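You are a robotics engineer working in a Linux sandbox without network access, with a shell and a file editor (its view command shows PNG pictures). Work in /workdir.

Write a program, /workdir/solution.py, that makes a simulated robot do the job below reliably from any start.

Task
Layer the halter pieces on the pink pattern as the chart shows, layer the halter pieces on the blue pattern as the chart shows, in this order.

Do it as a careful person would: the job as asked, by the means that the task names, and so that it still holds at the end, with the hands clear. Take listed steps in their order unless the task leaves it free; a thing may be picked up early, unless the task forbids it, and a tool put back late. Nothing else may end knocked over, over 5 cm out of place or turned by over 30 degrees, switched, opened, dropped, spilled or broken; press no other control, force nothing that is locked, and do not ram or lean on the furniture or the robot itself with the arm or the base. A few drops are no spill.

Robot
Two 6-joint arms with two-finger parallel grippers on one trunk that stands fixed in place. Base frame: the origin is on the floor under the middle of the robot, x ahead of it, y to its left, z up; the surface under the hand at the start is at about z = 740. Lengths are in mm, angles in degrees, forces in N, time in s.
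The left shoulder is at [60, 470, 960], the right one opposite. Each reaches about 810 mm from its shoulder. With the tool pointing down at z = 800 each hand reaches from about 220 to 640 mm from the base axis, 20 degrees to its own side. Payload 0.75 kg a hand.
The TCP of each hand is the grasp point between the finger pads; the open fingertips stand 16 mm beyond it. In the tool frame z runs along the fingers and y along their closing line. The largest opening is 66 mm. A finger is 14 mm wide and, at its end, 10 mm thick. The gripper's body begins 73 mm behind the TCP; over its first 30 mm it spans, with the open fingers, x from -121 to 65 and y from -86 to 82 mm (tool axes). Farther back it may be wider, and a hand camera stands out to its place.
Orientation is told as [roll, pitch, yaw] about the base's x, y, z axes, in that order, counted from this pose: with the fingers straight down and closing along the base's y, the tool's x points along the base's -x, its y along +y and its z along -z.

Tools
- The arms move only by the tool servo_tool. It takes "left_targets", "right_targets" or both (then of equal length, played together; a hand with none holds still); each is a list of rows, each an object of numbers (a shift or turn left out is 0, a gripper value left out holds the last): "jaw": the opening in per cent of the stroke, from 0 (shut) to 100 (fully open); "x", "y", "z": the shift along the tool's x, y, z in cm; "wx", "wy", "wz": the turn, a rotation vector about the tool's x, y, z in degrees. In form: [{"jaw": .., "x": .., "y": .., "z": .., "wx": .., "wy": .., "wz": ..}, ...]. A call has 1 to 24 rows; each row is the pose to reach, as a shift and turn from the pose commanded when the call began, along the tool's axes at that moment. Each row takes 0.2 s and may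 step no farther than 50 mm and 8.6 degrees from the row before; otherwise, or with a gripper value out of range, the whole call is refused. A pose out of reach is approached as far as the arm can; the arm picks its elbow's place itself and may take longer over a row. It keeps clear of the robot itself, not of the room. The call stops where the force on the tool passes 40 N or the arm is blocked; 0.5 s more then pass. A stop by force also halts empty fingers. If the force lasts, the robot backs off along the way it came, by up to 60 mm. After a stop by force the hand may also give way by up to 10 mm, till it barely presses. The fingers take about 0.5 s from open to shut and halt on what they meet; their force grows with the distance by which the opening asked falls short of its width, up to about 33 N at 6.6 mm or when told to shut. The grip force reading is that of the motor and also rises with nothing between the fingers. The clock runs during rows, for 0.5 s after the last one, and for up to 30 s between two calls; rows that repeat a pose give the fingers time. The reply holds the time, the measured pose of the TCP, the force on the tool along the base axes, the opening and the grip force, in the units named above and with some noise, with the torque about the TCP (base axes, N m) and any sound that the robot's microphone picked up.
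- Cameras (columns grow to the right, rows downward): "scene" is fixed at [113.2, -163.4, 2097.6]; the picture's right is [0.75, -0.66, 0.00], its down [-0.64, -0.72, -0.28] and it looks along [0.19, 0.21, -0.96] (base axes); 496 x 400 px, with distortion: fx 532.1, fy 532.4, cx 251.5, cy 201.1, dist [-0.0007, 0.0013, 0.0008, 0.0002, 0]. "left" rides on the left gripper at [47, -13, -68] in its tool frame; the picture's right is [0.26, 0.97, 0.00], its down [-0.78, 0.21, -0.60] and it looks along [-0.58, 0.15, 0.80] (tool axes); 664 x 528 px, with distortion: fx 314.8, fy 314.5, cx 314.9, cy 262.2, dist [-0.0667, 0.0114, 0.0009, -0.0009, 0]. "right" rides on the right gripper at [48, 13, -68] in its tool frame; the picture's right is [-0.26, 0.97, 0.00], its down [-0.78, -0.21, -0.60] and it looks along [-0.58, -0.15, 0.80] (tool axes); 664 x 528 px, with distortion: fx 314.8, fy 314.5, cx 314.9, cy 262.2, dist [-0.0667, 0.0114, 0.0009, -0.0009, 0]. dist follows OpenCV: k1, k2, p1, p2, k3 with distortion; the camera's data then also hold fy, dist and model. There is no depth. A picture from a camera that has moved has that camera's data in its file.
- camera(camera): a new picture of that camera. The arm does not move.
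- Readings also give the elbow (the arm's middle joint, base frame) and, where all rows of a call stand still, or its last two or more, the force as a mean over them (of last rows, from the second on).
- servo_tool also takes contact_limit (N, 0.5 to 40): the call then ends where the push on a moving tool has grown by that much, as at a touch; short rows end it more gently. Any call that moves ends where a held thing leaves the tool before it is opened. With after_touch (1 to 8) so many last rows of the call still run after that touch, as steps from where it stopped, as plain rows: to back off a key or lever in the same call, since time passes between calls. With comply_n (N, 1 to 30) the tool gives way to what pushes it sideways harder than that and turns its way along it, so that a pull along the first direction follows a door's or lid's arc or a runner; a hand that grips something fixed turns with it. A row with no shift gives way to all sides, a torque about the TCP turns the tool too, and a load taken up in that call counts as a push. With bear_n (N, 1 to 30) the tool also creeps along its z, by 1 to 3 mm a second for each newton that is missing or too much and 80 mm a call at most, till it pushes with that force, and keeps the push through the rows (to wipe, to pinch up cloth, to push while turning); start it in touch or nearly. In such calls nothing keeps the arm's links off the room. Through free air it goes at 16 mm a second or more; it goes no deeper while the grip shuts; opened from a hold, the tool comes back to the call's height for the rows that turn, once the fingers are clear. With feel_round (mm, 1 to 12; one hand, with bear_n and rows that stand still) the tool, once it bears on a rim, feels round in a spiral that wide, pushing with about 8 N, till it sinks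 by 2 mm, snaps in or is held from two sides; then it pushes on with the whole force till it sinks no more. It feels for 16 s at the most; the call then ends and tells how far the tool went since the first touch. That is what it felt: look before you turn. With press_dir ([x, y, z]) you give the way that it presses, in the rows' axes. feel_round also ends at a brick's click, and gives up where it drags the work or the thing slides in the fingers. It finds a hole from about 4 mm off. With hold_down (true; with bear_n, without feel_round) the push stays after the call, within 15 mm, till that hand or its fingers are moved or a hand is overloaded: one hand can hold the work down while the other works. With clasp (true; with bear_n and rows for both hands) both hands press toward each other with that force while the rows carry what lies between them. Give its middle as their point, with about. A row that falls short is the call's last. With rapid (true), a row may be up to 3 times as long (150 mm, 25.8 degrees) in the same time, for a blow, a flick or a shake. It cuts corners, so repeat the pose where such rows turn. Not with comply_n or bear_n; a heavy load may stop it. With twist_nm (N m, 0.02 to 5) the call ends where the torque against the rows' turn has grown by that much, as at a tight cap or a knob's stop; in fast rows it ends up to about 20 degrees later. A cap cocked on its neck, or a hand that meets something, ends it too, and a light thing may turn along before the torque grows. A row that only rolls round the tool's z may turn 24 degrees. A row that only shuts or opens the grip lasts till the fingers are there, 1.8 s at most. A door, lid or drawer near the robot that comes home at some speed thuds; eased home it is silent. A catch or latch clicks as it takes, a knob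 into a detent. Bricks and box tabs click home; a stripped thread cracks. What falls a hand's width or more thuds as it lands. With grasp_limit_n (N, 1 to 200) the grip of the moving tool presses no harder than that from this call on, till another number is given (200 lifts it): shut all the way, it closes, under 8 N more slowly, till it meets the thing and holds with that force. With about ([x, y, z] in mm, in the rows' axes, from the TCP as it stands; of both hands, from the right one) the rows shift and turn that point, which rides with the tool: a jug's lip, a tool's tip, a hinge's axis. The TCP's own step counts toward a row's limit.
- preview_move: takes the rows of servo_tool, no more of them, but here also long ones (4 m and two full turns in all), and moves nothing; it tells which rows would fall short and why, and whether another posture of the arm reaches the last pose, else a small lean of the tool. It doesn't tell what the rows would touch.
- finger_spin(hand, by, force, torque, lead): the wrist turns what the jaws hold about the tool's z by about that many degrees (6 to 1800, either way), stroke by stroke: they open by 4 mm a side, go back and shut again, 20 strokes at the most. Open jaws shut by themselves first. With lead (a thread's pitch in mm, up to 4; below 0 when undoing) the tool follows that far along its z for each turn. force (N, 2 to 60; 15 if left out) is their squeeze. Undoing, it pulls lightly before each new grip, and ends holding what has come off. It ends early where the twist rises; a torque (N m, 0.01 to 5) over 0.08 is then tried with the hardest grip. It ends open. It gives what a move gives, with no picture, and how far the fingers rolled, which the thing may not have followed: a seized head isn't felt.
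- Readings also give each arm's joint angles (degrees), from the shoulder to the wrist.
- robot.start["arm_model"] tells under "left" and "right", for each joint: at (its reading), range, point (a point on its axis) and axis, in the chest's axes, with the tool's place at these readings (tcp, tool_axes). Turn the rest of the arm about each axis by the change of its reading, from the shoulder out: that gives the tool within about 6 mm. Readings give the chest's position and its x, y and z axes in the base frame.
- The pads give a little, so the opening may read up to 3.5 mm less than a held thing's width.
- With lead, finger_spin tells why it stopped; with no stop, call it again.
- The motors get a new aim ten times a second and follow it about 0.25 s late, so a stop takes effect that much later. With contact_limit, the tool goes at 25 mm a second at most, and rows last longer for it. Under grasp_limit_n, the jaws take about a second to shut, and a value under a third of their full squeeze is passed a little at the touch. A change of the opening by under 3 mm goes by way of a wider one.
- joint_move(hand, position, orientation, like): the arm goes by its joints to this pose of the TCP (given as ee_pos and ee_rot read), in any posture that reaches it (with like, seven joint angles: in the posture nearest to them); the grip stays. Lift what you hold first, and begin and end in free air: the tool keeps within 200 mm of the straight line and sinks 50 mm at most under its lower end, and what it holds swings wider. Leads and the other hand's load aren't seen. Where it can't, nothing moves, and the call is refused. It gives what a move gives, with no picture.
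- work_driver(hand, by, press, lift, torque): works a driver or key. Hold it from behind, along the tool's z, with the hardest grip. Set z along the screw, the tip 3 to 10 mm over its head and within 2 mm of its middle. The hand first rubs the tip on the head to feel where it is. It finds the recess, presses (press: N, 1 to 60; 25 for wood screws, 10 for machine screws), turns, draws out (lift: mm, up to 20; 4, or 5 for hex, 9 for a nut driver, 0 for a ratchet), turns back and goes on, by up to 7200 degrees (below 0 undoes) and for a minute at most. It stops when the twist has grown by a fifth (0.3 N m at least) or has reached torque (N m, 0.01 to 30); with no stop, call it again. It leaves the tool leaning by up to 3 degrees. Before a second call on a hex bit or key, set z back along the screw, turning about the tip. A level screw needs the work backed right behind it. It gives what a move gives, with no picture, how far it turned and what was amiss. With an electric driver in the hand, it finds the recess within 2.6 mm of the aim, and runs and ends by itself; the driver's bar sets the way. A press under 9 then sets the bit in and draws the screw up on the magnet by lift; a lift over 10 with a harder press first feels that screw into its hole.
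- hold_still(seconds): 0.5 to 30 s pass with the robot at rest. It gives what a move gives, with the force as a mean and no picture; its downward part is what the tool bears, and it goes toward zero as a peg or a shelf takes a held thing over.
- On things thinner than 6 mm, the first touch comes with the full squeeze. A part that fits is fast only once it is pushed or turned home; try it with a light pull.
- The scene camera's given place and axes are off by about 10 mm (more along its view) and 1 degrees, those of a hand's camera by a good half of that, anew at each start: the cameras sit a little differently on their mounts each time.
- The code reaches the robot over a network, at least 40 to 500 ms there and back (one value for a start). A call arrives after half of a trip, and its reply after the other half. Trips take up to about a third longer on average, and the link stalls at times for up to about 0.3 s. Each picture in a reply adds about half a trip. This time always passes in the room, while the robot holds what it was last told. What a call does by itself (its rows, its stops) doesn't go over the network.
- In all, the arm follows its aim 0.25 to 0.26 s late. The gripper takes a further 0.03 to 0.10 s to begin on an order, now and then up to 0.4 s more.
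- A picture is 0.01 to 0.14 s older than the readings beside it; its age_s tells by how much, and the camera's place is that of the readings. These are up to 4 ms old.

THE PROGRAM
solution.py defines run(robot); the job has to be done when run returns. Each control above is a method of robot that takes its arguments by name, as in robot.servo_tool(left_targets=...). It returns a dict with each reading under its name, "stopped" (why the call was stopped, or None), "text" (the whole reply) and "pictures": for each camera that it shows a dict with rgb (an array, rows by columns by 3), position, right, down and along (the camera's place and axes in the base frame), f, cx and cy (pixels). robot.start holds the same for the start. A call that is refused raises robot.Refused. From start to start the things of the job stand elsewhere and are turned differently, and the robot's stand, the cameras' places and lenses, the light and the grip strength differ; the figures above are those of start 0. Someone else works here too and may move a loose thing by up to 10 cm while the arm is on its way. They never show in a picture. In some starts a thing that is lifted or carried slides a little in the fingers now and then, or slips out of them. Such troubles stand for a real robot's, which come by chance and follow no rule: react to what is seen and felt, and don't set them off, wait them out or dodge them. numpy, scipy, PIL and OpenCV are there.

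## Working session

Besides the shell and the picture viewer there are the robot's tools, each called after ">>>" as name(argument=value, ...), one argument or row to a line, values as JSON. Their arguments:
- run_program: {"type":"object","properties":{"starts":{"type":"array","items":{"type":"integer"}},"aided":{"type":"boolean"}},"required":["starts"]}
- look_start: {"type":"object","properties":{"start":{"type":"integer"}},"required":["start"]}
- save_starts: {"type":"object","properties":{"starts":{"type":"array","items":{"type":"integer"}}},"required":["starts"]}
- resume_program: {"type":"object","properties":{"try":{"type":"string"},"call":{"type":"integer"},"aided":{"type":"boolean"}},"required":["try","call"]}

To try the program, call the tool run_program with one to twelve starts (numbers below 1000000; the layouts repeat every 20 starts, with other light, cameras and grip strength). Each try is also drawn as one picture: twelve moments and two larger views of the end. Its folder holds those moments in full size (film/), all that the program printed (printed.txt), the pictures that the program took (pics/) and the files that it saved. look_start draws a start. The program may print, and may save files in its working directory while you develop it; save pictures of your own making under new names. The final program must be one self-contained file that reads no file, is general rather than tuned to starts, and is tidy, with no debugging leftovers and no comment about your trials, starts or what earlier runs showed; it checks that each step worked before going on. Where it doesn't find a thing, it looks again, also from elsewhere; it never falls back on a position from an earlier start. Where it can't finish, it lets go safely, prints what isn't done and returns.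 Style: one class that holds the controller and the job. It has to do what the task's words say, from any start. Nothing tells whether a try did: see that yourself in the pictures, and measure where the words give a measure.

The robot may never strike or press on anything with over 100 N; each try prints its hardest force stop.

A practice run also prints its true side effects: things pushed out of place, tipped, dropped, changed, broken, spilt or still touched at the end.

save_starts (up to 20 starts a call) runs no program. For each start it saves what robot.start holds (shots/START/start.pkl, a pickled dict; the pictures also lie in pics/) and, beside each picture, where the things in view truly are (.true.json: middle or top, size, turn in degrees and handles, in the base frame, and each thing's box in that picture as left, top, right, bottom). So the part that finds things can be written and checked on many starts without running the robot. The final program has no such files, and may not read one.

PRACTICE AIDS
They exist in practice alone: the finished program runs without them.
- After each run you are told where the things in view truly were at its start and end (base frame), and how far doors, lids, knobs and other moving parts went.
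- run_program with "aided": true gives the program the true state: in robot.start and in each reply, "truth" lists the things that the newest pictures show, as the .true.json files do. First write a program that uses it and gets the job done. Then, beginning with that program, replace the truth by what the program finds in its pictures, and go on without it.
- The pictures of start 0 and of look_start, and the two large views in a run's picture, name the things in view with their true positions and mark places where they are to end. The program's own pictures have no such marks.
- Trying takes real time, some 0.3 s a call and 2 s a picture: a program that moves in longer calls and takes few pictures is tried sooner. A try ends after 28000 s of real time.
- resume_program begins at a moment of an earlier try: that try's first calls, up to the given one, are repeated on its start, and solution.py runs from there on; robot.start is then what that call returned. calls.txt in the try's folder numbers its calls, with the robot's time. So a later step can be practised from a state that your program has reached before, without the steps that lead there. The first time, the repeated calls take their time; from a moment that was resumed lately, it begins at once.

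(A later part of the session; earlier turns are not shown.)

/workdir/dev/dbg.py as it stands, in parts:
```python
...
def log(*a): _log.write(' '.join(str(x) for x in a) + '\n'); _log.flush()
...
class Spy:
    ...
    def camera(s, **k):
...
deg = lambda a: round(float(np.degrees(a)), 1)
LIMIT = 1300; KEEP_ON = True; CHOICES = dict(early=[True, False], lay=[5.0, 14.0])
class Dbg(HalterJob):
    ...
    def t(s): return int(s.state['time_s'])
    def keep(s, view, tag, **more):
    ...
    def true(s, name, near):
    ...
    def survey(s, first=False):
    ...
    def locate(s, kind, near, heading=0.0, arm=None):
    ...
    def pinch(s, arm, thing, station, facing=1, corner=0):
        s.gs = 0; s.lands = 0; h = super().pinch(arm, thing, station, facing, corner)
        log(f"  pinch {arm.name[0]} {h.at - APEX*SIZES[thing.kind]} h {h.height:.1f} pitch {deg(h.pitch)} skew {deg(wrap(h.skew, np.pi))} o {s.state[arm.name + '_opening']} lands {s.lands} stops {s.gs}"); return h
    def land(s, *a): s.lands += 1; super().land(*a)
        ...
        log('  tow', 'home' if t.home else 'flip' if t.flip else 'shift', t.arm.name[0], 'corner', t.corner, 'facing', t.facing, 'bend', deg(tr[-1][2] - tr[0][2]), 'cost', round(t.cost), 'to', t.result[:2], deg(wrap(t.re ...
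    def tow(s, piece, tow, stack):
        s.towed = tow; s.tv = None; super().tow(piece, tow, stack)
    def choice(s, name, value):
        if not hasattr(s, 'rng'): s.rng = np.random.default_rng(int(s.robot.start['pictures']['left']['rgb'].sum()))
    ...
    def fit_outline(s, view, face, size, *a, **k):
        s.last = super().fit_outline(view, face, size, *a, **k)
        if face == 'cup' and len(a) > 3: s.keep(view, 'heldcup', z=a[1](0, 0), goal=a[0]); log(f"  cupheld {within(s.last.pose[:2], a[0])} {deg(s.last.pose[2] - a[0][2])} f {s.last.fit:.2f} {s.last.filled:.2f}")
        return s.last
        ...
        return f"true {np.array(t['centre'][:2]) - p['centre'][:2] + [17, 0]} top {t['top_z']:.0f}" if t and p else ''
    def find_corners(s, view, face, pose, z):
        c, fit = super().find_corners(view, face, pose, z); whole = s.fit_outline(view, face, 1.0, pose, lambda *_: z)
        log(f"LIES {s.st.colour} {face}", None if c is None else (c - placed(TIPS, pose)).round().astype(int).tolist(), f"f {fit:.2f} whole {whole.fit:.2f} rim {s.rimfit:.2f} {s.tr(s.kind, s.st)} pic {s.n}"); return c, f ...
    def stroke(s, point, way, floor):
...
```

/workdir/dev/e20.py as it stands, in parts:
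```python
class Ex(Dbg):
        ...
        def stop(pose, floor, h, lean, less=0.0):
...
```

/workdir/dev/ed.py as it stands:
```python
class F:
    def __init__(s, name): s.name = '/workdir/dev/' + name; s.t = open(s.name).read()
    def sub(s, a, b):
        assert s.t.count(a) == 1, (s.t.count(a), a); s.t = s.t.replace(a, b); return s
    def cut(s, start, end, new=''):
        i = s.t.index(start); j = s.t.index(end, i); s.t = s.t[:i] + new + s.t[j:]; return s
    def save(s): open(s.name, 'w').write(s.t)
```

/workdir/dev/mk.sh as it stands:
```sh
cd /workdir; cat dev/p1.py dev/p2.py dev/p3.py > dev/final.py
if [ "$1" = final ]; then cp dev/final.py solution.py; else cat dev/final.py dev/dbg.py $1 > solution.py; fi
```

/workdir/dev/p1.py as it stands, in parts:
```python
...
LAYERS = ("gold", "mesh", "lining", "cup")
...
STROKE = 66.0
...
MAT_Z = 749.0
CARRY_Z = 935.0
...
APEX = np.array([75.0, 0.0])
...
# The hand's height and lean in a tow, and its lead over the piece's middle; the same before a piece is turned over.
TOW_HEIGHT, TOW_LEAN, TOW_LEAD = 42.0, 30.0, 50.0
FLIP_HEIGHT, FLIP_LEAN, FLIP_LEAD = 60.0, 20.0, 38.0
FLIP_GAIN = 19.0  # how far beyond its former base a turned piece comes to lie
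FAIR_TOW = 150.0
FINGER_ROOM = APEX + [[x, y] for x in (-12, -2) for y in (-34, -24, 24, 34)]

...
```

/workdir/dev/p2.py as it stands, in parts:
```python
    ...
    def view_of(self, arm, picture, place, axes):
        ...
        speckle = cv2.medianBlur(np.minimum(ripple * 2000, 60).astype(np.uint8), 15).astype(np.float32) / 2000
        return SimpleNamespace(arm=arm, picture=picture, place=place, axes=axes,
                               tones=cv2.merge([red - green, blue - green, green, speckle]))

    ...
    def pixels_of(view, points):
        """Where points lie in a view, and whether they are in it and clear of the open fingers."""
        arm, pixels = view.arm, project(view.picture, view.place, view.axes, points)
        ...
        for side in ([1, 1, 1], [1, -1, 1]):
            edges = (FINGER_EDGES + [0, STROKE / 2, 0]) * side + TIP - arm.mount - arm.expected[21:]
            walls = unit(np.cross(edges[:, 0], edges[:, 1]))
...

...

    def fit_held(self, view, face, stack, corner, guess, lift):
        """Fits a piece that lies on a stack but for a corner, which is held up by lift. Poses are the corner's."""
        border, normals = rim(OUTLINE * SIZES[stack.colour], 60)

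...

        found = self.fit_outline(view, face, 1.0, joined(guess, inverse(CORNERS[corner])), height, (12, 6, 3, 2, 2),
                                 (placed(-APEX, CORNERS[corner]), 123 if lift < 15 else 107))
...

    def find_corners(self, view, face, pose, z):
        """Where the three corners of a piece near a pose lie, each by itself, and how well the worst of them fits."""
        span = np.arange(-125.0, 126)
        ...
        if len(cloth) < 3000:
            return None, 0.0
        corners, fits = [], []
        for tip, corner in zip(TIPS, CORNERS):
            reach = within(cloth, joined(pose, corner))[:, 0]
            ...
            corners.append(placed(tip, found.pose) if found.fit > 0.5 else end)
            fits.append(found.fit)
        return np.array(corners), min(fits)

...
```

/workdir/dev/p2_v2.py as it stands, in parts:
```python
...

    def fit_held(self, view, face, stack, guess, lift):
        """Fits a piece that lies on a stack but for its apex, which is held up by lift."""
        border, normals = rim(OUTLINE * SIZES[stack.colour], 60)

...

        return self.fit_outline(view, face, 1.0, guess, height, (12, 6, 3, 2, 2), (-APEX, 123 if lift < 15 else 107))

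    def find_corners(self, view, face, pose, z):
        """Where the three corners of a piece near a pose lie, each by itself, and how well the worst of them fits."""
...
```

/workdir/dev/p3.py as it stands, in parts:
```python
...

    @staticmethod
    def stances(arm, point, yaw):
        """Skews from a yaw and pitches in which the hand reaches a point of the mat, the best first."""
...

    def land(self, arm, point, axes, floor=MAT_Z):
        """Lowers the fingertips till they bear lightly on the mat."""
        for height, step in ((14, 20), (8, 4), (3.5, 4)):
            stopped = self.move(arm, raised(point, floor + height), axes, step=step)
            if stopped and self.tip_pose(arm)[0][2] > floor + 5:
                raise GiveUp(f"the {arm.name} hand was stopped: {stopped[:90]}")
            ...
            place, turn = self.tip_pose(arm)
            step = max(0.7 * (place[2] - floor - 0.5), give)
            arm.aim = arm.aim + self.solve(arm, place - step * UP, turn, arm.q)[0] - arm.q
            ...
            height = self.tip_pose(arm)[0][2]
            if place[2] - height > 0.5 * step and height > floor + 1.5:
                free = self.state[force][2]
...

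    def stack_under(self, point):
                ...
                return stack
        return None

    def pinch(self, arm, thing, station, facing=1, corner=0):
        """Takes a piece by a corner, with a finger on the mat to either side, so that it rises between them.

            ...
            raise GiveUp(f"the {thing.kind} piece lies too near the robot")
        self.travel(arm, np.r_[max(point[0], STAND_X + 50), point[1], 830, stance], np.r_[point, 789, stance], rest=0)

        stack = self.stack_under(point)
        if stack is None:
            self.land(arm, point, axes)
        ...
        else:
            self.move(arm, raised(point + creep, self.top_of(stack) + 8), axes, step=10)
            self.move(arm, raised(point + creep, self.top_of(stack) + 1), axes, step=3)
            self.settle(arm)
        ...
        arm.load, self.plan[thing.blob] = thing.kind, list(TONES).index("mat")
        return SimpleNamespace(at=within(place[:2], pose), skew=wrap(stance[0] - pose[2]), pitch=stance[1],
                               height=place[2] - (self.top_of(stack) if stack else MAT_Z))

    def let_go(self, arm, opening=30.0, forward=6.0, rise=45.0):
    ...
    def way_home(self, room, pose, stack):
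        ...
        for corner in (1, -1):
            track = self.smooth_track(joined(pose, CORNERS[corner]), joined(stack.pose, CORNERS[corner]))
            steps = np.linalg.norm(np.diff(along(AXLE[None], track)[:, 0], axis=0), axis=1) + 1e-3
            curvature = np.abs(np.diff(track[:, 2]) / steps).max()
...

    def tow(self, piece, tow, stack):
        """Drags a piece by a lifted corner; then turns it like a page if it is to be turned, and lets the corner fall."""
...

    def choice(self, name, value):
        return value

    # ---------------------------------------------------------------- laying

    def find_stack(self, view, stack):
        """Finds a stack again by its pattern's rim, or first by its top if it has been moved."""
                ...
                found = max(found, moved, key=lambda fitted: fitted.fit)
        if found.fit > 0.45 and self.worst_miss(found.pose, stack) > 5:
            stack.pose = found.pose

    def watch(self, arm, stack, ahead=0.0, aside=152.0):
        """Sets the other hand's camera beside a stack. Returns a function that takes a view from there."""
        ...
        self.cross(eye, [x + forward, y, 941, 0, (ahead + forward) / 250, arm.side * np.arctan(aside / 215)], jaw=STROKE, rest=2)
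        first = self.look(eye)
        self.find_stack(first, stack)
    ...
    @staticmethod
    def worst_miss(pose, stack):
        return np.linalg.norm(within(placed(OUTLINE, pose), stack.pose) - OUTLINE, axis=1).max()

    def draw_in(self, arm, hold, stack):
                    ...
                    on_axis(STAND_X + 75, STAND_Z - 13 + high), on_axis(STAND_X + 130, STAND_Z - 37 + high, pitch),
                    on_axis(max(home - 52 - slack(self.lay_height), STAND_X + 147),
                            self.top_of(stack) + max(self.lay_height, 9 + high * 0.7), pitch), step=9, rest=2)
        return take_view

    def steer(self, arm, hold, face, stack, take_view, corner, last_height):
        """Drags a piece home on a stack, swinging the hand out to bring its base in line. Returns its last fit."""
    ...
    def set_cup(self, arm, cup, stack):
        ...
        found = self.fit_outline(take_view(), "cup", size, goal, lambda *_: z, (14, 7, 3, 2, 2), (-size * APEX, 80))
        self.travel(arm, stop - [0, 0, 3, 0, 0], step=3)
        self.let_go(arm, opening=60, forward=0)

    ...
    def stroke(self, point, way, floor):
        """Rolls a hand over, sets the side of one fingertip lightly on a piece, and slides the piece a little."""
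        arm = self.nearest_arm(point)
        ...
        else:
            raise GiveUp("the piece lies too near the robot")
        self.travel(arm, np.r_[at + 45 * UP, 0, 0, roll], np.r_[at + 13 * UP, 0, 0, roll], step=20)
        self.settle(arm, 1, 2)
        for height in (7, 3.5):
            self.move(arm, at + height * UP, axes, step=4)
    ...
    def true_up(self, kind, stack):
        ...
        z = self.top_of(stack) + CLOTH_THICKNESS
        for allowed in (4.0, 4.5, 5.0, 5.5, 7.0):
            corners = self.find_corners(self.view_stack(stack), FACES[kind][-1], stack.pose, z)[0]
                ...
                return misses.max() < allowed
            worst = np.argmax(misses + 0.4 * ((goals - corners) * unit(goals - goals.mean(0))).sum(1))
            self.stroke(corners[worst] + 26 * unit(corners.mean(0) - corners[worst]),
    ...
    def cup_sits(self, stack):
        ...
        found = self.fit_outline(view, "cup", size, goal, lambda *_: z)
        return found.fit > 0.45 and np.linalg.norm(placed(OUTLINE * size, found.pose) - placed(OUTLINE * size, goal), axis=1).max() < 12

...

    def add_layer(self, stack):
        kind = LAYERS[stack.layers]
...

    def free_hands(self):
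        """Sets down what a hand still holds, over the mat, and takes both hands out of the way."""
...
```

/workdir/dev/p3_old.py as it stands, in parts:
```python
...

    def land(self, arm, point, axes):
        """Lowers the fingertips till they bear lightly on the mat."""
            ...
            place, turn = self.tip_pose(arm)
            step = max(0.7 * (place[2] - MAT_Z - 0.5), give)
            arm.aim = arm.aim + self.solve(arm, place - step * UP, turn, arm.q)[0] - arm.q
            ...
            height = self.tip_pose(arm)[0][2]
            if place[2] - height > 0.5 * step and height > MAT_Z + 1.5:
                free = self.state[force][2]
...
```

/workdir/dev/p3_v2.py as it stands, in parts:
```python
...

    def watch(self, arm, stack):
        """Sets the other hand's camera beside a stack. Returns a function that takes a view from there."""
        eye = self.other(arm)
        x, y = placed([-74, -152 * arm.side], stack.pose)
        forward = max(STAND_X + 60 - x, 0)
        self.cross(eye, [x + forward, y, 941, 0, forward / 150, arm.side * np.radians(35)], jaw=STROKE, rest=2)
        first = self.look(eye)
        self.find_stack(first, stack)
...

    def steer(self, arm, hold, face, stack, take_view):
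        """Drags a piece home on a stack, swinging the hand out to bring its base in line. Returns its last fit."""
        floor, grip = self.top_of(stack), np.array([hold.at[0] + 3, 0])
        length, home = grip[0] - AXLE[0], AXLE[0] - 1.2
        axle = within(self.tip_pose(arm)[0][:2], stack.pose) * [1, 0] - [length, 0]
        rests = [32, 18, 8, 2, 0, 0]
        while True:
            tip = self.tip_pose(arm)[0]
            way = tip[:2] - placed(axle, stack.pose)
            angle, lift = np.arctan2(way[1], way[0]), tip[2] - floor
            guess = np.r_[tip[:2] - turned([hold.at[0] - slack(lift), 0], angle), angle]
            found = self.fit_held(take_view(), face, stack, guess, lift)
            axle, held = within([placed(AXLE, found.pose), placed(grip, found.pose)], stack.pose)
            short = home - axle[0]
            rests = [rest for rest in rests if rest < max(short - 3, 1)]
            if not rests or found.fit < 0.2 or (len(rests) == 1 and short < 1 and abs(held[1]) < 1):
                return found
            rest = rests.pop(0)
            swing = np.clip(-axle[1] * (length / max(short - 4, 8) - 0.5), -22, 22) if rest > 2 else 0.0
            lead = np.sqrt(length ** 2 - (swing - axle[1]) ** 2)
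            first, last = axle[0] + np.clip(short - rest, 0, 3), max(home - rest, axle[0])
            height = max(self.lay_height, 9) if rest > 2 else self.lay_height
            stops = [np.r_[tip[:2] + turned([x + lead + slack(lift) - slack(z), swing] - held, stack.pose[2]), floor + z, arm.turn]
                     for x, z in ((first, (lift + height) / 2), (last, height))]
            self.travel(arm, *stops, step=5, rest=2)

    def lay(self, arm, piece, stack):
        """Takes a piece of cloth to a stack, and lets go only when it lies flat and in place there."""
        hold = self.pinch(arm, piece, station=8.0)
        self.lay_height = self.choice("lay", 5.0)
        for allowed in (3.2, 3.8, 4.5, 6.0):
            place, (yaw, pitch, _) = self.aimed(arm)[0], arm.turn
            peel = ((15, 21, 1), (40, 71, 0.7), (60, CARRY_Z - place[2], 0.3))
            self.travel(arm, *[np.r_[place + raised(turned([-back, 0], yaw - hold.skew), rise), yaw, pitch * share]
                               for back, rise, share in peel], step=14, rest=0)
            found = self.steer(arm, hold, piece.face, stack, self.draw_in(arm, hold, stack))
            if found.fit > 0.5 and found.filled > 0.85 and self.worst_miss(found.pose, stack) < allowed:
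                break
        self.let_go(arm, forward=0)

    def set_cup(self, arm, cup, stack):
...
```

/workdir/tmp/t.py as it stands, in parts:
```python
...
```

View /workdir/tmp/a.png

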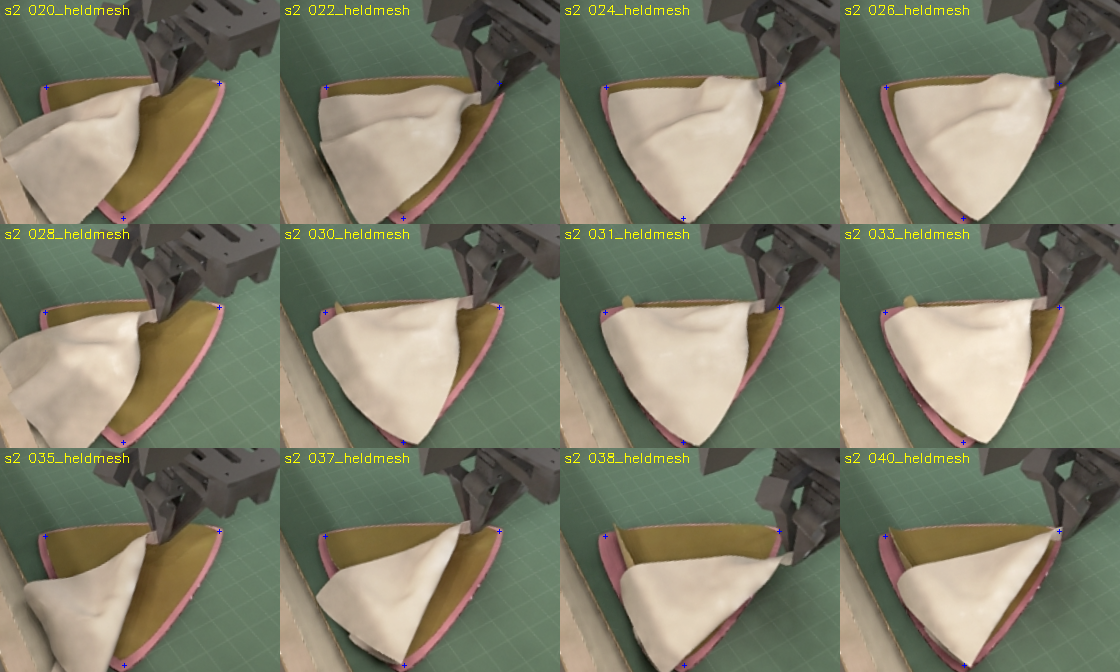

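```bash
cd /workdir && cp -r dev dev_032 && python - <<'E'
import sys; sys.path.insert(0,'dev')
from ed import F
f=F('p1.py')
f.sub('''TOW_HEIGHT, TOW_LEAN, TOW_LEAD = 42.0, 30.0, 50.0
FLIP_HEIGHT, FLIP_LEAN, FLIP_LEAD = 60.0, 20.0, 38.0
''','''TOW_HEIGHT, TOW_LEAN, TOW_LEAD = 42.0, np.radians(30), 50.0
FLIP_HEIGHT, FLIP_LEAN, FLIP_LEAD = 60.0, np.radians(20), 38.0
TOW_LAG = np.array([2.5, -0.3, np.radians(2.2)])  # how far a piece stays behind a tow by its left corner
''')
f.sub('''FAIR_TOW = 150.0
''','''FAIR_TOW = 150.0  # the cost up to which a tow needs no other one before it
LAY_HEIGHT = 9.0
''')
f.save()

f=F('p2.py')
f.sub('''picture=picture, place=place, axes=axes,
                               tones''','''picture=picture, place=place, axes=axes, opening=arm.jaw,
                               tones''')
f.sub('''[0, STROKE / 2, 0]) * side''','''[0, view.opening / 2, 0]) * side''')
f.sub('''clear of the open fingers''','''clear of the fingers''')
f.sub('''    def fit_held(self, view, face, stack, corner, guess, lift):
        """Fits a piece that lies on a stack but for a corner, which is held up by lift. Poses are the corner's."""''',
'''    def fit_held(self, view, face, stack, guess, lift):
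        """Fits a piece that lies on a stack but for its apex, which is held up by lift."""''')
f.cut('''        found = self.fit_outline(view, face, 1.0, joined(guess''','''    def find_corners''',
'''        return self.fit_outline(view, face, 1.0, guess, height, (12, 6, 3, 2, 2), (-APEX, 123 if lift < 15 else 107))

''')
f.save()

f=F('p3.py')
f.sub('''    def pinch(self, arm, thing''','''    def still_there(self, arm, thing, corner, floor):
        """Whether the corner under the fingers lies where it was seen."""
        picture, size = self.robot.camera(camera=arm.name)["pictures"][arm.name], SIZES[thing.kind]
        view, tip = self.view_of(arm, picture, *self.camera_pose(arm, arm.q)), size * TIPS[corner]
        found = self.fit_outline(view, thing.face, size, thing.pose, lambda *_: floor + CLOTH_THICKNESS, part=(tip, 60))
        return found.filled > 0.4 and np.linalg.norm(placed(tip, found.pose) - placed(tip, thing.pose)) < 8

    def pinch(self, arm, thing''')
f.sub('''np.r_[point, 789, stance], rest=0)

        stack = self.stack_under(point)
''','''np.r_[point, 789, stance], rest=2)
        stack = self.stack_under(point)
        floor = self.top_of(stack) if stack else MAT_Z
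        if not self.still_there(arm, thing, corner, floor):
            raise GiveUp(f"the {thing.kind} piece has moved")

''')
f.sub('''self.top_of(stack) + 8), axes, step=10)''','''floor + 8), axes, step=10)''')
f.sub('''self.top_of(stack) + 1), axes, step=3)''','''floor + 1), axes, step=3)''')
f.sub('''        return SimpleNamespace(at=within(place[:2], pose), skew=wrap(stance[0] - pose[2]), pitch=stance[1],
                               height=place[2] - (self.top_of(stack) if stack else MAT_Z))
''','''        return SimpleNamespace(at=within(place[:2], pose) * [1, 0], skew=wrap(stance[0] - pose[2]), pitch=stance[1],
                               height=place[2] - floor)
''')
f.sub('''    def land(self, arm, point, axes, floor=MAT_Z):''','''    def land(self, arm, point, axes):''')
f.sub('''raised(point, floor + height), axes, step=step)
            if stopped and self.tip_pose(arm)[0][2] > floor + 5:''','''raised(point, MAT_Z + height), axes, step=step)
            if stopped and self.tip_pose(arm)[0][2] > MAT_Z + 5:''')
f.sub('''(place[2] - floor - 0.5)''','''(place[2] - MAT_Z - 0.5)''')
f.sub('''height > floor + 1.5:''','''height > MAT_Z + 1.5:''')
f.sub('''            track = self.smooth_track(joined(pose, CORNERS[corner]), joined(stack.pose, CORNERS[corner]))
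''','''            goal = joined(joined(stack.pose, CORNERS[corner]), TOW_LAG * [1, corner, corner])
            track = self.smooth_track(joined(pose, CORNERS[corner]), goal)
''')
f.cut('''    def tow(self, piece, tow, stack):''','''    # ---------------------------------------------------------------- laying''',
'''    def tow(self, piece, tow):
        """Drags a piece by a lifted corner; then turns it like a page if it is to be turned, and lets the corner fall."""
        arm, track = tow.arm, tow.track[::2]
        self.park(self.other(arm))
        hold = self.pinch(arm, piece, station=7.0, facing=tow.facing, corner=tow.corner)
        yaw = arm.turn[0] - wrap(hold.skew, np.pi) - track[0, 2]

        def over(pose, back, height, pitch):
            return np.r_[placed(hold.at - [back, 0], pose), MAT_Z + height, yaw + pose[2], pitch]

        if tow.flip:
            lean, pitches = -tow.facing * FLIP_LEAN, hold.pitch * np.clip(1 - np.arange(len(track)) / 4, 0, 1)
            self.travel(arm, *[over(pose, slack(FLIP_HEIGHT), FLIP_HEIGHT, pitch) for pose, pitch in zip(track, pitches)],
                        step=11, rest=2)
            arc = ((-30, 68, lean / 4), (30, 62, 0.75 * lean), (60, 45, lean), (85, 28, lean))
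            self.travel(arm, *[over(track[-1], hold.at[0] + APEX[0] + past, *stop) for past, *stop in arc], step=10)
            self.let_go(arm, opening=50, forward=-30 * tow.facing, rise=42)
            return

        # Pulling makes a ridge behind the lifted corner. Peeling the piece back, before and after, rolls it out.
        lean, lift = -tow.facing * TOW_LEAN, 3 * tow.home
        peel = ((25, 25, hold.pitch), (60, 45, lean / 3), (90, 50, lean / 1.5), (50, 50, lean / 1.2))
        self.travel(arm, *[over(track[0], *stop) for stop in peel], step=11, rest=0)
        self.travel(arm, *[over(pose, slack(TOW_HEIGHT), TOW_HEIGHT + lift, lean) for pose in track], step=11, rest=2)
        peel = ((45, 60), (145, 56), (45, 55), (slack(TOW_HEIGHT) + 3, TOW_HEIGHT))
        self.travel(arm, *[over(track[-1], back, height + lift, lean) for back, height in peel], step=10, rest=2)
        self.settle(arm)
        self.let_go(arm, opening=16, forward=0)

''')
f.cut('''    def watch(self, arm, stack''','''        first = self.look(eye)''','''    def watch(self, arm, stack):
        """Sets the other hand's camera beside a stack. Returns a function that takes a view from there."""
        eye = self.other(arm)
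        x, y = placed([-74, -152 * arm.side], stack.pose)
        forward = max(STAND_X + 60 - x, 0)
        self.cross(eye, [x + forward, y, 941, 0, forward / 250, arm.side * np.radians(35)], jaw=STROKE, rest=2)
''')
f.sub('''on_axis(max(home - 52 - slack(self.lay_height), STAND_X + 147),
                            self.top_of(stack) + max(self.lay_height, 9 + high * 0.7), pitch), step=9, rest=2)''',
'''on_axis(max(home - 52, STAND_X + 147), self.top_of(stack) + LAY_HEIGHT + 0.7 * high, pitch), step=9, rest=2)''')
f.cut('''    def steer(self''','''    @staticmethod
    def cup_place''','''    def steer(self, arm, hold, face, stack, take_view):
        """Drags a piece home on a stack, swinging the hand out to bring its base in line. Returns its last fit."""
        floor, grip = self.top_of(stack), hold.at + [3, 0]
        length, home = grip[0] - AXLE[0], AXLE[0] - 1.2
        axle = within(self.tip_pose(arm)[0][:2], stack.pose) * [1, 0] - [length, 0]
        rests, found = [32, 18, 8, 2, 0, 0], None
        while True:
            view, tip = take_view(), self.tip_pose(arm)[0]
            way = tip[:2] - placed(axle, stack.pose)
            angle, lift = np.arctan2(way[1], way[0]), tip[2] - floor
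            guess = np.r_[tip[:2] - turned(hold.at - [slack(lift), 0], angle), angle]
            found = max((self.fit_held(view, face, stack, pose, lift) for pose in [guess, found.pose if found else guess]),
                        key=lambda fitted: fitted.fit)
            axle, held = within(placed([AXLE, grip], found.pose if found.fit > 0.2 else guess), stack.pose)
            short = home - axle[0]
            rests = [rest for rest in rests if rest < max(short - 3, 1)]
            folded = found.fit < 0.17 and found.filled < 0.65
            if folded or not rests or (len(rests) == 1 and short < 1.5 and abs(held[1]) < 2):
                return found
            rest = rests.pop(0)
            swing = np.clip(-axle[1] * (length / max(short - 4, 14) - 0.5), -16, 16) if rest > 2 else 0.0
            lead = np.sqrt(length ** 2 - min(abs(swing - axle[1]), 60) ** 2)
            ends = axle[0] + np.clip(short - rest, 0, 3), max(home - rest, axle[0])
            steps = [np.array([x + lead + slack(lift), swing]) - held for x in ends]
            self.travel(arm, *[np.r_[tip[:2] + turned(step * [1, 0.85], stack.pose[2]), floor + LAY_HEIGHT, arm.turn]
                               for step in steps], step=5, rest=2)

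    def lay(self, arm, piece, stack):
        """Takes a piece of cloth to a stack. If it doesn't come to lie flat and in place, it is drawn in once more."""
        hold = self.pinch(arm, piece, station=8.0)
        for allowed in (8, 10, 14, 20):
            place, (yaw, pitch, _) = self.aimed(arm)[0], arm.turn
            peel = ((15, 21, 1), (40, 71, 0.7), (60, CARRY_Z - place[2], 0.3))
            self.travel(arm, *[np.r_[place + raised(turned([-back, 0], yaw - hold.skew), rise), yaw, pitch * share]
                               for back, rise, share in peel], step=14, rest=0)
            found = self.steer(arm, hold, piece.face, stack, self.draw_in(arm, hold, stack))
            if found.fit > 0.45 and found.filled > 0.75 and self.worst_miss(found.pose, stack.pose) < allowed:
                break
        self.let_go(arm, forward=0)

''')
f.sub('''    def worst_miss(pose, stack):
        return np.linalg.norm(within(placed(OUTLINE, pose), stack.pose) - OUTLINE, axis=1).max()''',
'''    def worst_miss(pose, goal, size=1.0):
        return np.linalg.norm(placed(size * OUTLINE, pose) - placed(size * OUTLINE, goal), axis=1).max()''')
f.sub('''self.worst_miss(found.pose, stack) > 5''','''self.worst_miss(found.pose, stack.pose) > 5''')
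f.sub('''        self.travel(arm, stop - [0, 0, 3, 0, 0], step=3)
''','''        if found.fit > 0.45 and self.worst_miss(found.pose, goal, size) > 14:
            stop[:2] = placed(within(stop[:2], found.pose), goal)
            stop[3] += wrap(goal[2] - found.pose[2])
            self.travel(arm, stop, step=5)
        self.travel(arm, stop - [0, 0, 3, 0, 0], step=3)
''')
f.sub('''        """Rolls a hand over, sets the side of one fingertip lightly on a piece, and slides the piece a little."""''',
'''        """Rolls a hand over, sets the side of one fingertip lightly on a piece, and slides it, if the hand gets there."""''')
f.sub('''        else:
            raise GiveUp("the piece lies too near the robot")
        self.travel(arm, np.r_[at + 45''','''        else:
            return
        self.travel(arm, np.r_[at + 45''')
f.cut('''        for allowed in (4.0, 4.5''','''            worst = np.argmax''','''        for allowed in (7.5, 8, 9, 10, 14):
            corners = self.find_corners(self.view_stack(stack), FACES[kind][-1], stack.pose, z)
            if corners is None:
                return False
            goals = placed(TIPS, stack.pose)
            misses = np.linalg.norm(goals - corners, axis=1)
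            if misses.max() < allowed or misses.max() > 32 or allowed > 10:
                return misses.max() < allowed
''')
f.sub('''        return found.fit > 0.45 and np.linalg.norm(placed(OUTLINE * size, found.pose) - placed(OUTLINE * size, goal), axis=1).max() < 12''',
'''        return found.fit > 0.45 and self.worst_miss(found.pose, goal, size) < 14''')
f.cut('''    def add_layer(self''','''    def free_hands''','''    def bring(self, kind, stack):
        """Puts a loose thing of a kind on a stack. The gold, which crumples when it hangs, is towed there."""
        near, heading = self.choose(kind, stack).middle, stack.pose[2]
        for _ in range(5):
            piece = self.locate(kind, near, heading)
            if kind != "gold":
                arm = self.nearest_arm(placed(APEX * SIZES[kind], piece.pose), placed(APEX, stack.pose))
                self.park(self.other(arm))
                return (self.set_cup if kind == "cup" else self.lay)(arm, piece, stack)
            tow = self.next_tow(piece, stack)
            self.tow(piece, tow)
            if tow.home:
                return None
            near, heading = placed(CENTROID, tow.result), tow.result[2]
        raise GiveUp("the gold piece would not turn over and come in line")

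    def add_layer(self, stack):
        kind = LAYERS[stack.layers]
        for _ in range(4):
            trouble = f"the {kind} piece did not come to lie flat and in place"
            try:
                self.bring(kind, stack)
            except GiveUp as reason:
                trouble = reason
                self.free_hands()
                self.survey()
            if self.cup_sits(stack) if kind == "cup" else self.true_up(kind, stack):
                stack.layers += 1
                return
        raise GiveUp(trouble)

''')
f.save()
f=F('p2.py')
f.sub('''each by itself, and how well the worst of them fits."""''','''each found by itself; None if there is no such piece."""''')
f.sub('''            return None, 0.0
        corners, fits = [], []
''','''            return None
        corners = []
''')
f.sub('''            fits.append(found.fit)
        return np.array(corners), min(fits)''','''        return np.array(corners)''')
f.save()

f=F('dbg.py')
f.sub("LIMIT = 1300; KEEP_ON = True; CHOICES = dict(early=[True, False], lay=[5.0, 14.0])","LIMIT = 1300; KEEP_ON = False; CHOICES = {}")
f.cut("    def tow(s, piece","    def choice")
f.cut("    tv = None\n","    def find_stack",'''    def still_there(s, arm, thing, corner, floor):
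        ok = super().still_there(arm, thing, corner, floor); f = s.last; tip = SIZES[thing.kind] * TIPS[corner]; s.keep(s.lastview, 'there')
        log(f"  there {ok} {within(placed(tip, f.pose), joined(thing.pose, CORNERS[corner])) - SIZES[thing.kind] * APEX} f {f.fit:.2f} {f.filled:.2f}"); return ok or f.filled > 0.1
    def fit_held(s, view, face, stack, guess, lift):
        f = super().fit_held(view, face, stack, guess, lift)
        a, g = within([placed(AXLE, f.pose), placed([70, 0], f.pose)], stack.pose); text = f"{a[0] + 45:.0f}/{a[1]:+.1f}/{g[1]:+.0f} f{f.fit*100:.0f},{f.filled*100:.0f}"
        if view is not s.hv: s.keep(view, 'held' + face, guess=guess, lift=lift, face=face, colour=stack.colour); s.trail.append(text); s.hv, s.hf = view, f.fit
        elif f.fit > s.hf: s.trail[-1] = text + '*'
        return f
    hv = None
    def steer(s, *a):
        s.trail = []
        try: return super().steer(*a)
        finally: log('  steer', ' | '.join(s.trail))
''')
f.sub("        s.last = super().fit_outline(view, face, size, *a, **k)\n","        s.last = super().fit_outline(view, face, size, *a, **k); s.lastview = view\n")
f.sub("c, fit = super().find_corners(view, face, pose, z);","c = super().find_corners(view, face, pose, z);")
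f.sub('''f"f {fit:.2f} whole''','''f"f whole''')
f.sub("; return c, fit","; return c")
f.sub("log(f\"  pinch {arm.name[0]} {h.at - APEX*SIZES[thing.kind]} h","log(f\"  pinch {arm.name[0]} {h.at[:1] - APEX[0]*SIZES[thing.kind]} h")
f.save()
E
sh dev/mk.sh; cd /workdir; time OMP_NUM_THREADS=1 python tmp/t.py 1 | cut -c1-150 | head -50
```

```text
The pink pattern is layered.
The blue pattern is layered.
survey 48 [8, 8] [array([0., 0.]), array([0., 0.])] gold2 mesh2 lini2 cup2 pink1 blue1
 see pink l [311.4 142.5] -0.0 fit 0.88 1.00 t48
 see blue r [ 311.3 -202.4] 0.0 fit 0.87 1.00 t53
 see glitter l [311.8 315.8] 180.0 fit 0.99 1.00 t58
  tow flip l corner 0 facing -1 bend 60.0 cost 117 to [338.  353.6] 60.0
  there True [0.7 0.1] f 0.99 1.00
  pinch l [-6.6] h -0.0 pitch 0.0 skew 0.0 o 1.5 lands 1 stops 0
 see plain l [345.8 348.2] 56.7 fit 0.98 1.00 t94
  tow home l corner -1 facing 1 bend -58.9 cost 58 to [310.6 139.3] -2.2
  there True [-0.4 -0.1] f 1.00 1.00
  pinch l [-7.4] h -0.0 pitch 0.0 skew 0.0 o 1.5 lands 1 stops 0
LIES pink plain [[-6, 2], [-5, -3], [-1, 0]] f whole 0.66 rim 0.78 true [-4.  0.] top 750 pic 10
RESULT pink gold True 140
 see mesh l [487.8 142.9] 0.0 fit 0.98 1.00 t140
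  there True [ 0. -0.] f 1.00 1.00
  pinch l [-10.2] h -0.4 pitch -6.0 skew 0.0 o 1.5 lands 1 stops 0
  steer -52/-1.4/-2 f72,100 | -33/-0.8/+3 f76,98 | -20/-0.7/+2 f79,98 | -10/-0.2/+4 f73,100 | -4/-0.3/+0 f87,100 | -1/-1.3/-1 f80,100*
LIES pink mesh [[-2, 4], [1, 2], [2, 4]] f whole 0.74 rim 0.50 true [1. 3.] top 750 pic 20
RESULT pink mesh True 198
 see lining r [311.7 -29.8] 0.0 fit 0.99 1.00 t198
  there True [-0.2 -0.3] f 1.00 1.00
  pinch l [-8.5] h -0.8 pitch -12.0 skew 0.0 o 1.5 lands 1 stops 0
  steer -52/-1.4/-1 f72,97 | -33/-0.6/+3 f74,92 | -20/-0.8/+1 f69,98 | -10/-4.5/+1 f72,100* | -6/-1.8/-2 f76,91* | -0/-2.3/+2 f76,100 | -1/-2.4/+1 f82
LIES pink lining [[1, 8], [1, 1], [8, 3]] f whole 0.79 rim 0.50 true [2. 5.] top 750 pic 31
  stroke [-42.7 -47.5] [-7.7 -2.7]
LIES pink lining [[0, 7], [1, 1], [8, 3]] f whole 0.79 rim 0.51 true [2. 5.] top 750 pic 32
  stroke [-42.7 -47.5] [-7.6 -2.8]
LIES pink lining [[0, 8], [1, 1], [8, 3]] f whole 0.79 rim 0.51 true [2. 5.] top 750 pic 33
RESULT pink lining True 334
 see cup l [487.8 315.8] 0.1 fit 0.97 1.00 t334
  there True [-0.4  0.2] f 0.99 1.00
  pinch l [-11.5] h -0.0 pitch 0.0 skew 0.0 o 1.5 lands 1 stops 0
  cupheld [-4.6 -1.4] -0.6 f 0.74 0.99
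RESULT pink cup True [0.1 1. ] 0.0 f 0.62 true [-4. -1.] top 750 t377
 see glitter r [487.5 -30.1] 180.0 fit 0.99 1.00 t377
  tow flip r corner 0 facing -1 bend 12.0 cost 190 to [404.4 -55. ] 12.0
  there True [ 0.4 -0.3] f 1.00 1.00
  pinch r [-5.7] h -0.0 pitch 0.0 skew 0.0 o 1.5 lands 1 stops 0
 see plain r [398.6 -55.6] 12.2 fit 0.98 1.00 t415
  tow home r corner -1 facing 1 bend -14.4 cost 50 to [ 310.6 -205.6] -2.2
  there True [-0.2  0.6] f 1.00 1.00
  pinch r [-6.2] h -0.0 pitch 0.0 skew 0.0 o 1.5 lands 1 stops 0
LIES blue plain [[-5, -5], [1, -3], [-3, 1]] f whole 0.62 rim 0.80 true [-2. -3.] top 750 pic 45
RESULT blue gold True 460
 see mesh r [ 311.7 -375.8] 0.0 fit 0.98 1.00 t460
  there True [ 0.2 -0.1] f 1.00 1.00
  pinch r [-8.5] h -0.0 pitch 0.0 skew 0.0 o 1.5 lands 1 stops 0
  steer -52/+4.3/+1 f73,98 | -34/+2.6/-8 f77,96 | -20/+2.1/-8 f75,100 | -10/+1.3/-14 f80,100* | -3/+1.8/-2 f86,100 | -3/+1.5/-0 f88,100
real	1m19.886s
user	1m15.280s
sys	0m6.953s
```

```bash
cd /workdir && python - <<'E'
import sys; sys.path.insert(0,'dev')
from ed import F
f=F('dbg.py')
f.sub('''top {t['top_z']:.0f}" if t and p else \'\'''','''top {'/'.join(str(round((s.true(k, stack.pose[:2]) or dict(top_z=0))['top_z'])) for k in LAYERS[:LAYERS.index(kind) + 1])}" if t and p else \'\'''')
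f.save()
E
sh dev/mk.sh; OMP_NUM_THREADS=1 python tmp/pl.py runs/031_start{3,16} runs/032_start{4,6,19,15}; OMP_NUM_THREADS=1 python tmp/t.py 16 | grep -v "steer\|there\|pinch\|see" | cut -c1-120 | head -40
```

```text
031_start3 pink flip l 0 -1 bend 60 cost 119 [ 27. 211.] | was flip l bend 48.0 cost 114 4.0s
031_start3 blue flip r 0 -1 bend 12 cost 186 [ 94. 148.] | was flip r bend 60.0 cost 163 3.9s
031_start16 pink shift l 1 1 bend 0 cost 158 [ 32. 122.] | was shift l bend 0.0 cost 158 3.2s
031_start16 pink flip l 0 -1 bend 72 cost 169 [ 45. 171.] | was flip l bend 84.0 cost 160 3.9s
032_start4 pink flip l 0 -1 bend 60 cost 123 [ 27. 211.] | was flip l bend 48.0 cost 116 3.7s
032_start4 blue flip r 0 -1 bend 12 cost 198 [ 93. 148.] | was flip r bend 60.0 cost 168 3.3s
032_start6 pink flip l 0 -1 bend 60 cost 120 [ 27. 211.] | was flip l bend 48.0 cost 115 3.0s
032_start6 blue flip r 0 -1 bend 12 cost 201 [ 94. 148.] | was flip r bend 60.0 cost 180 4.0s
032_start19 pink shift l 1 1 bend 0 cost 158 [ 32. 122.] | was shift l bend 0.0 cost 158 3.3s
032_start19 pink flip l 0 -1 bend 72 cost 137 [ 43. 174.] | was flip l bend 60.0 cost 139 3.5s
032_start19 blue flip r 0 -1 bend -24 cost 204 [185. 163.] | was flip r bend -24.0 cost 215 3.6s
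032_start15 pink flip l 0 -1 bend 60 cost 115 [ 27. 211.] | was flip l bend 48.0 cost 110 3.8s
032_start15 blue flip l 0 -1 bend 12 cost 213 [ 94. 148.] | was flip l bend -12.0 cost 177 4.0s
The pink pattern is layered.
The blue pattern is layered.
survey 48 [8, 8] [array([0., 0.]), array([0., 0.])] gold2 mesh2 lini2 cup2 pink1 blue1
  tow shift l corner 1 facing 1 bend 0.0 cost 153 to [283.1 332. ] -180.0
  tow flip l corner 0 facing -1 bend 60.0 cost 86 to [307.3 372.5] 60.0
  tow home l corner -1 facing 1 bend -58.8 cost 55 to [260.7 189.3] -2.2
LIES pink plain [[-6, 1], [-3, -2], [-1, 1]] f whole 0.57 rim 0.91 true [-3.  0.] top 750 pic 13
RESULT pink gold True 177
LIES pink mesh [[-2, 5], [0, 2], [0, 4]] f whole 0.84 rim 0.68 true [-1.  3.] top 750/750 pic 21
RESULT pink mesh True 231
LIES pink lining [[-4, 8], [-4, 2], [1, 2]] f whole 0.75 rim 0.68 true [-1.  5.] top 750/750/750 pic 29
  stroke [44.5  6.9] [ 4.5 -8. ]
LIES pink lining [[-5, 8], [-4, 2], [1, 2]] f whole 0.75 rim 0.67 true [-1.  5.] top 750/750/750 pic 30
  stroke [44.5  7. ] [ 4.5 -8.1]
LIES pink lining [[-5, 8], [-4, 2], [1, 2]] f whole 0.76 rim 0.67 true [-1.  5.] top 750/750/750 pic 31
  stroke [44.5  7.1] [ 4.6 -8.2]
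LIES pink lining [[-5, 8], [-4, 2], [1, 2]] f whole 0.76 rim 0.67 true [-1.  5.] top 750/750/750 pic 32
RESULT pink lining True 391
  cupheld [-3.4 -1.7] -0.5 f 0.72 0.90
RESULT pink cup True [0.1 1. ] 0.1 f 0.63 true [-4.  0.] top 750/750/750/750 t434
  tow flip r corner 0 facing -1 bend -24.0 cost 171 to [445.5  10.1] -24.0
  tow home r corner -1 facing 1 bend 19.9 cost 115 to [ 260.6 -155.6] -2.2
LIES blue plain [[-4, -7], [3, -2], [-4, 2]] f whole 0.62 rim 0.79 true [-1. -3.] top 750 pic 44
  stroke [45.1 -5.3] [3.9 6.6]
LIES blue plain [[-4, -7], [3, -2], [-4, 2]] f whole 0.64 rim 0.80 true [-1. -3.] top 750 pic 45
RESULT blue gold True 570
LIES blue mesh [[-4, -3], [2, 0], [-4, 2]] f whole 0.77 rim 0.80 true [-1.  0.] top 750/750 pic 53
RESULT blue mesh True 625
LIES blue lining [[-4, -5], [3, 0], [-4, 2]] f whole 0.69 rim 0.80 true [-2.  0.] top 750/750/750 pic 61
RESULT blue lining True 679
  cupheld [-2.9  1.6] 0.6 f 0.74 0.99
RESULT blue cup True [ 0.  -0.9] 0.1 f 0.64 true [-4.  1.] top 750/750/750/750 t722

724.2000000000139 392 76 84.84249472618103
```

```bash
cd /workdir && python - <<'E'
import sys; sys.path.insert(0,'dev')
from ed import F
f=F('p3.py')
f.sub('''            goal = joined(joined(stack.pose, CORNERS[corner]), TOW_LAG * [1, corner, corner])
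            track = self.smooth_track(joined(pose, CORNERS[corner]), goal)
''','''            track = self.smooth_track(joined(pose, CORNERS[corner]), joined(stack.pose, CORNERS[corner]))
''')
f.sub('''        arm, track = tow.arm, tow.track[::2]
''','''        arm, track = tow.arm, tow.track[::2]
        if tow.home:
            track = self.smooth_track(track[0], joined(track[-1], TOW_LAG * [1, tow.corner, tow.corner]))[::2]
''')
f.save()
E
sh dev/mk.sh; OMP_NUM_THREADS=1 python tmp/pl.py runs/031_start{3,16} runs/032_start{4,19,15} &  OMP_NUM_THREADS=1 python tmp/t.py 0 | grep -v "steer\|there\|pinch\|see" | cut -c1-120 | head -12; wait
```

```text
031_start3 pink flip l 0 -1 bend 48 cost 114 [ 50. 212.] | was flip l bend 48.0 cost 114 4.2s
031_start3 blue flip r 0 -1 bend 12 cost 170 [ 89. 151.] | was flip r bend 60.0 cost 163 4.3s
031_start16 pink shift l 1 1 bend 0 cost 158 [ 32. 122.] | was shift l bend 0.0 cost 158 4.1s
031_start16 pink flip l 0 -1 bend 84 cost 180 [ 23. 181.] | was flip l bend 84.0 cost 160 4.1s
032_start4 pink flip l 0 -1 bend 48 cost 117 [ 50. 212.] | was flip l bend 48.0 cost 116 4.5s
032_start4 blue flip r 0 -1 bend 12 cost 177 [ 89. 151.] | was flip r bend 60.0 cost 168 4.3s
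032_start19 pink shift l 1 1 bend 0 cost 158 [ 32. 122.] | was shift l bend 0.0 cost 158 3.8s
032_start19 pink flip l 0 -1 bend 72 cost 149 [ 43. 174.] | was flip l bend 60.0 cost 139 4.4s
032_start19 blue flip r 0 -1 bend -24 cost 219 [185. 163.] | was flip r bend -24.0 cost 215 4.2s
032_start15 pink flip l 0 -1 bend 48 cost 110 [ 49. 213.] | was flip l bend 48.0 cost 110 4.2s
032_start15 blue flip l 0 -1 bend 12 cost 195 [ 89. 151.] | was flip l bend -12.0 cost 177 4.2s
The pink pattern is layered.
The blue pattern is layered.
survey 48 [8, 8] [array([0., 0.]), array([0., 0.])] gold2 mesh2 lini2 cup2 pink1 blue1
  tow flip l corner 0 facing -1 bend 48.0 cost 109 to [410.9 505.1] 48.0
  tow home l corner -1 facing 1 bend -46.0 cost 42 to [361.3 292.5] -0.0
LIES pink plain [[-5, 1], [-4, -5], [1, -2]] f whole 0.66 rim 0.84 true [-3. -2.] top 750 pic 10
RESULT pink gold True 145
LIES pink mesh [[-1, 4], [1, 2], [1, 4]] f whole 0.76 rim 0.57 true [0. 3.] top 750/750 pic 20
RESULT pink mesh True 206
LIES pink lining [[-1, 5], [-1, 2], [2, 4]] f whole 0.74 rim 0.58 true [1. 4.] top 750/750/750 pic 30
RESULT pink lining True 266
  cupheld [-6.2 -3.6] -0.4 f 0.74 0.99
```

```bash
cd /workdir && sh dev/mk.sh && python -c "import ast;ast.parse(open('solution.py').read());print('ok')" && grep -n "TOW_LAG" solution.py && ls runs | tail -3
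```

```text
ok
54:TOW_LAG = np.array([2.5, -0.3, np.radians(2.2)])  # how far a piece stays behind a tow by its left corner
1017:            track = self.smooth_track(track[0], joined(track[-1], TOW_LAG * [1, tow.corner, tow.corner]))[::2]
032_start5
032_start6
032_start7
```

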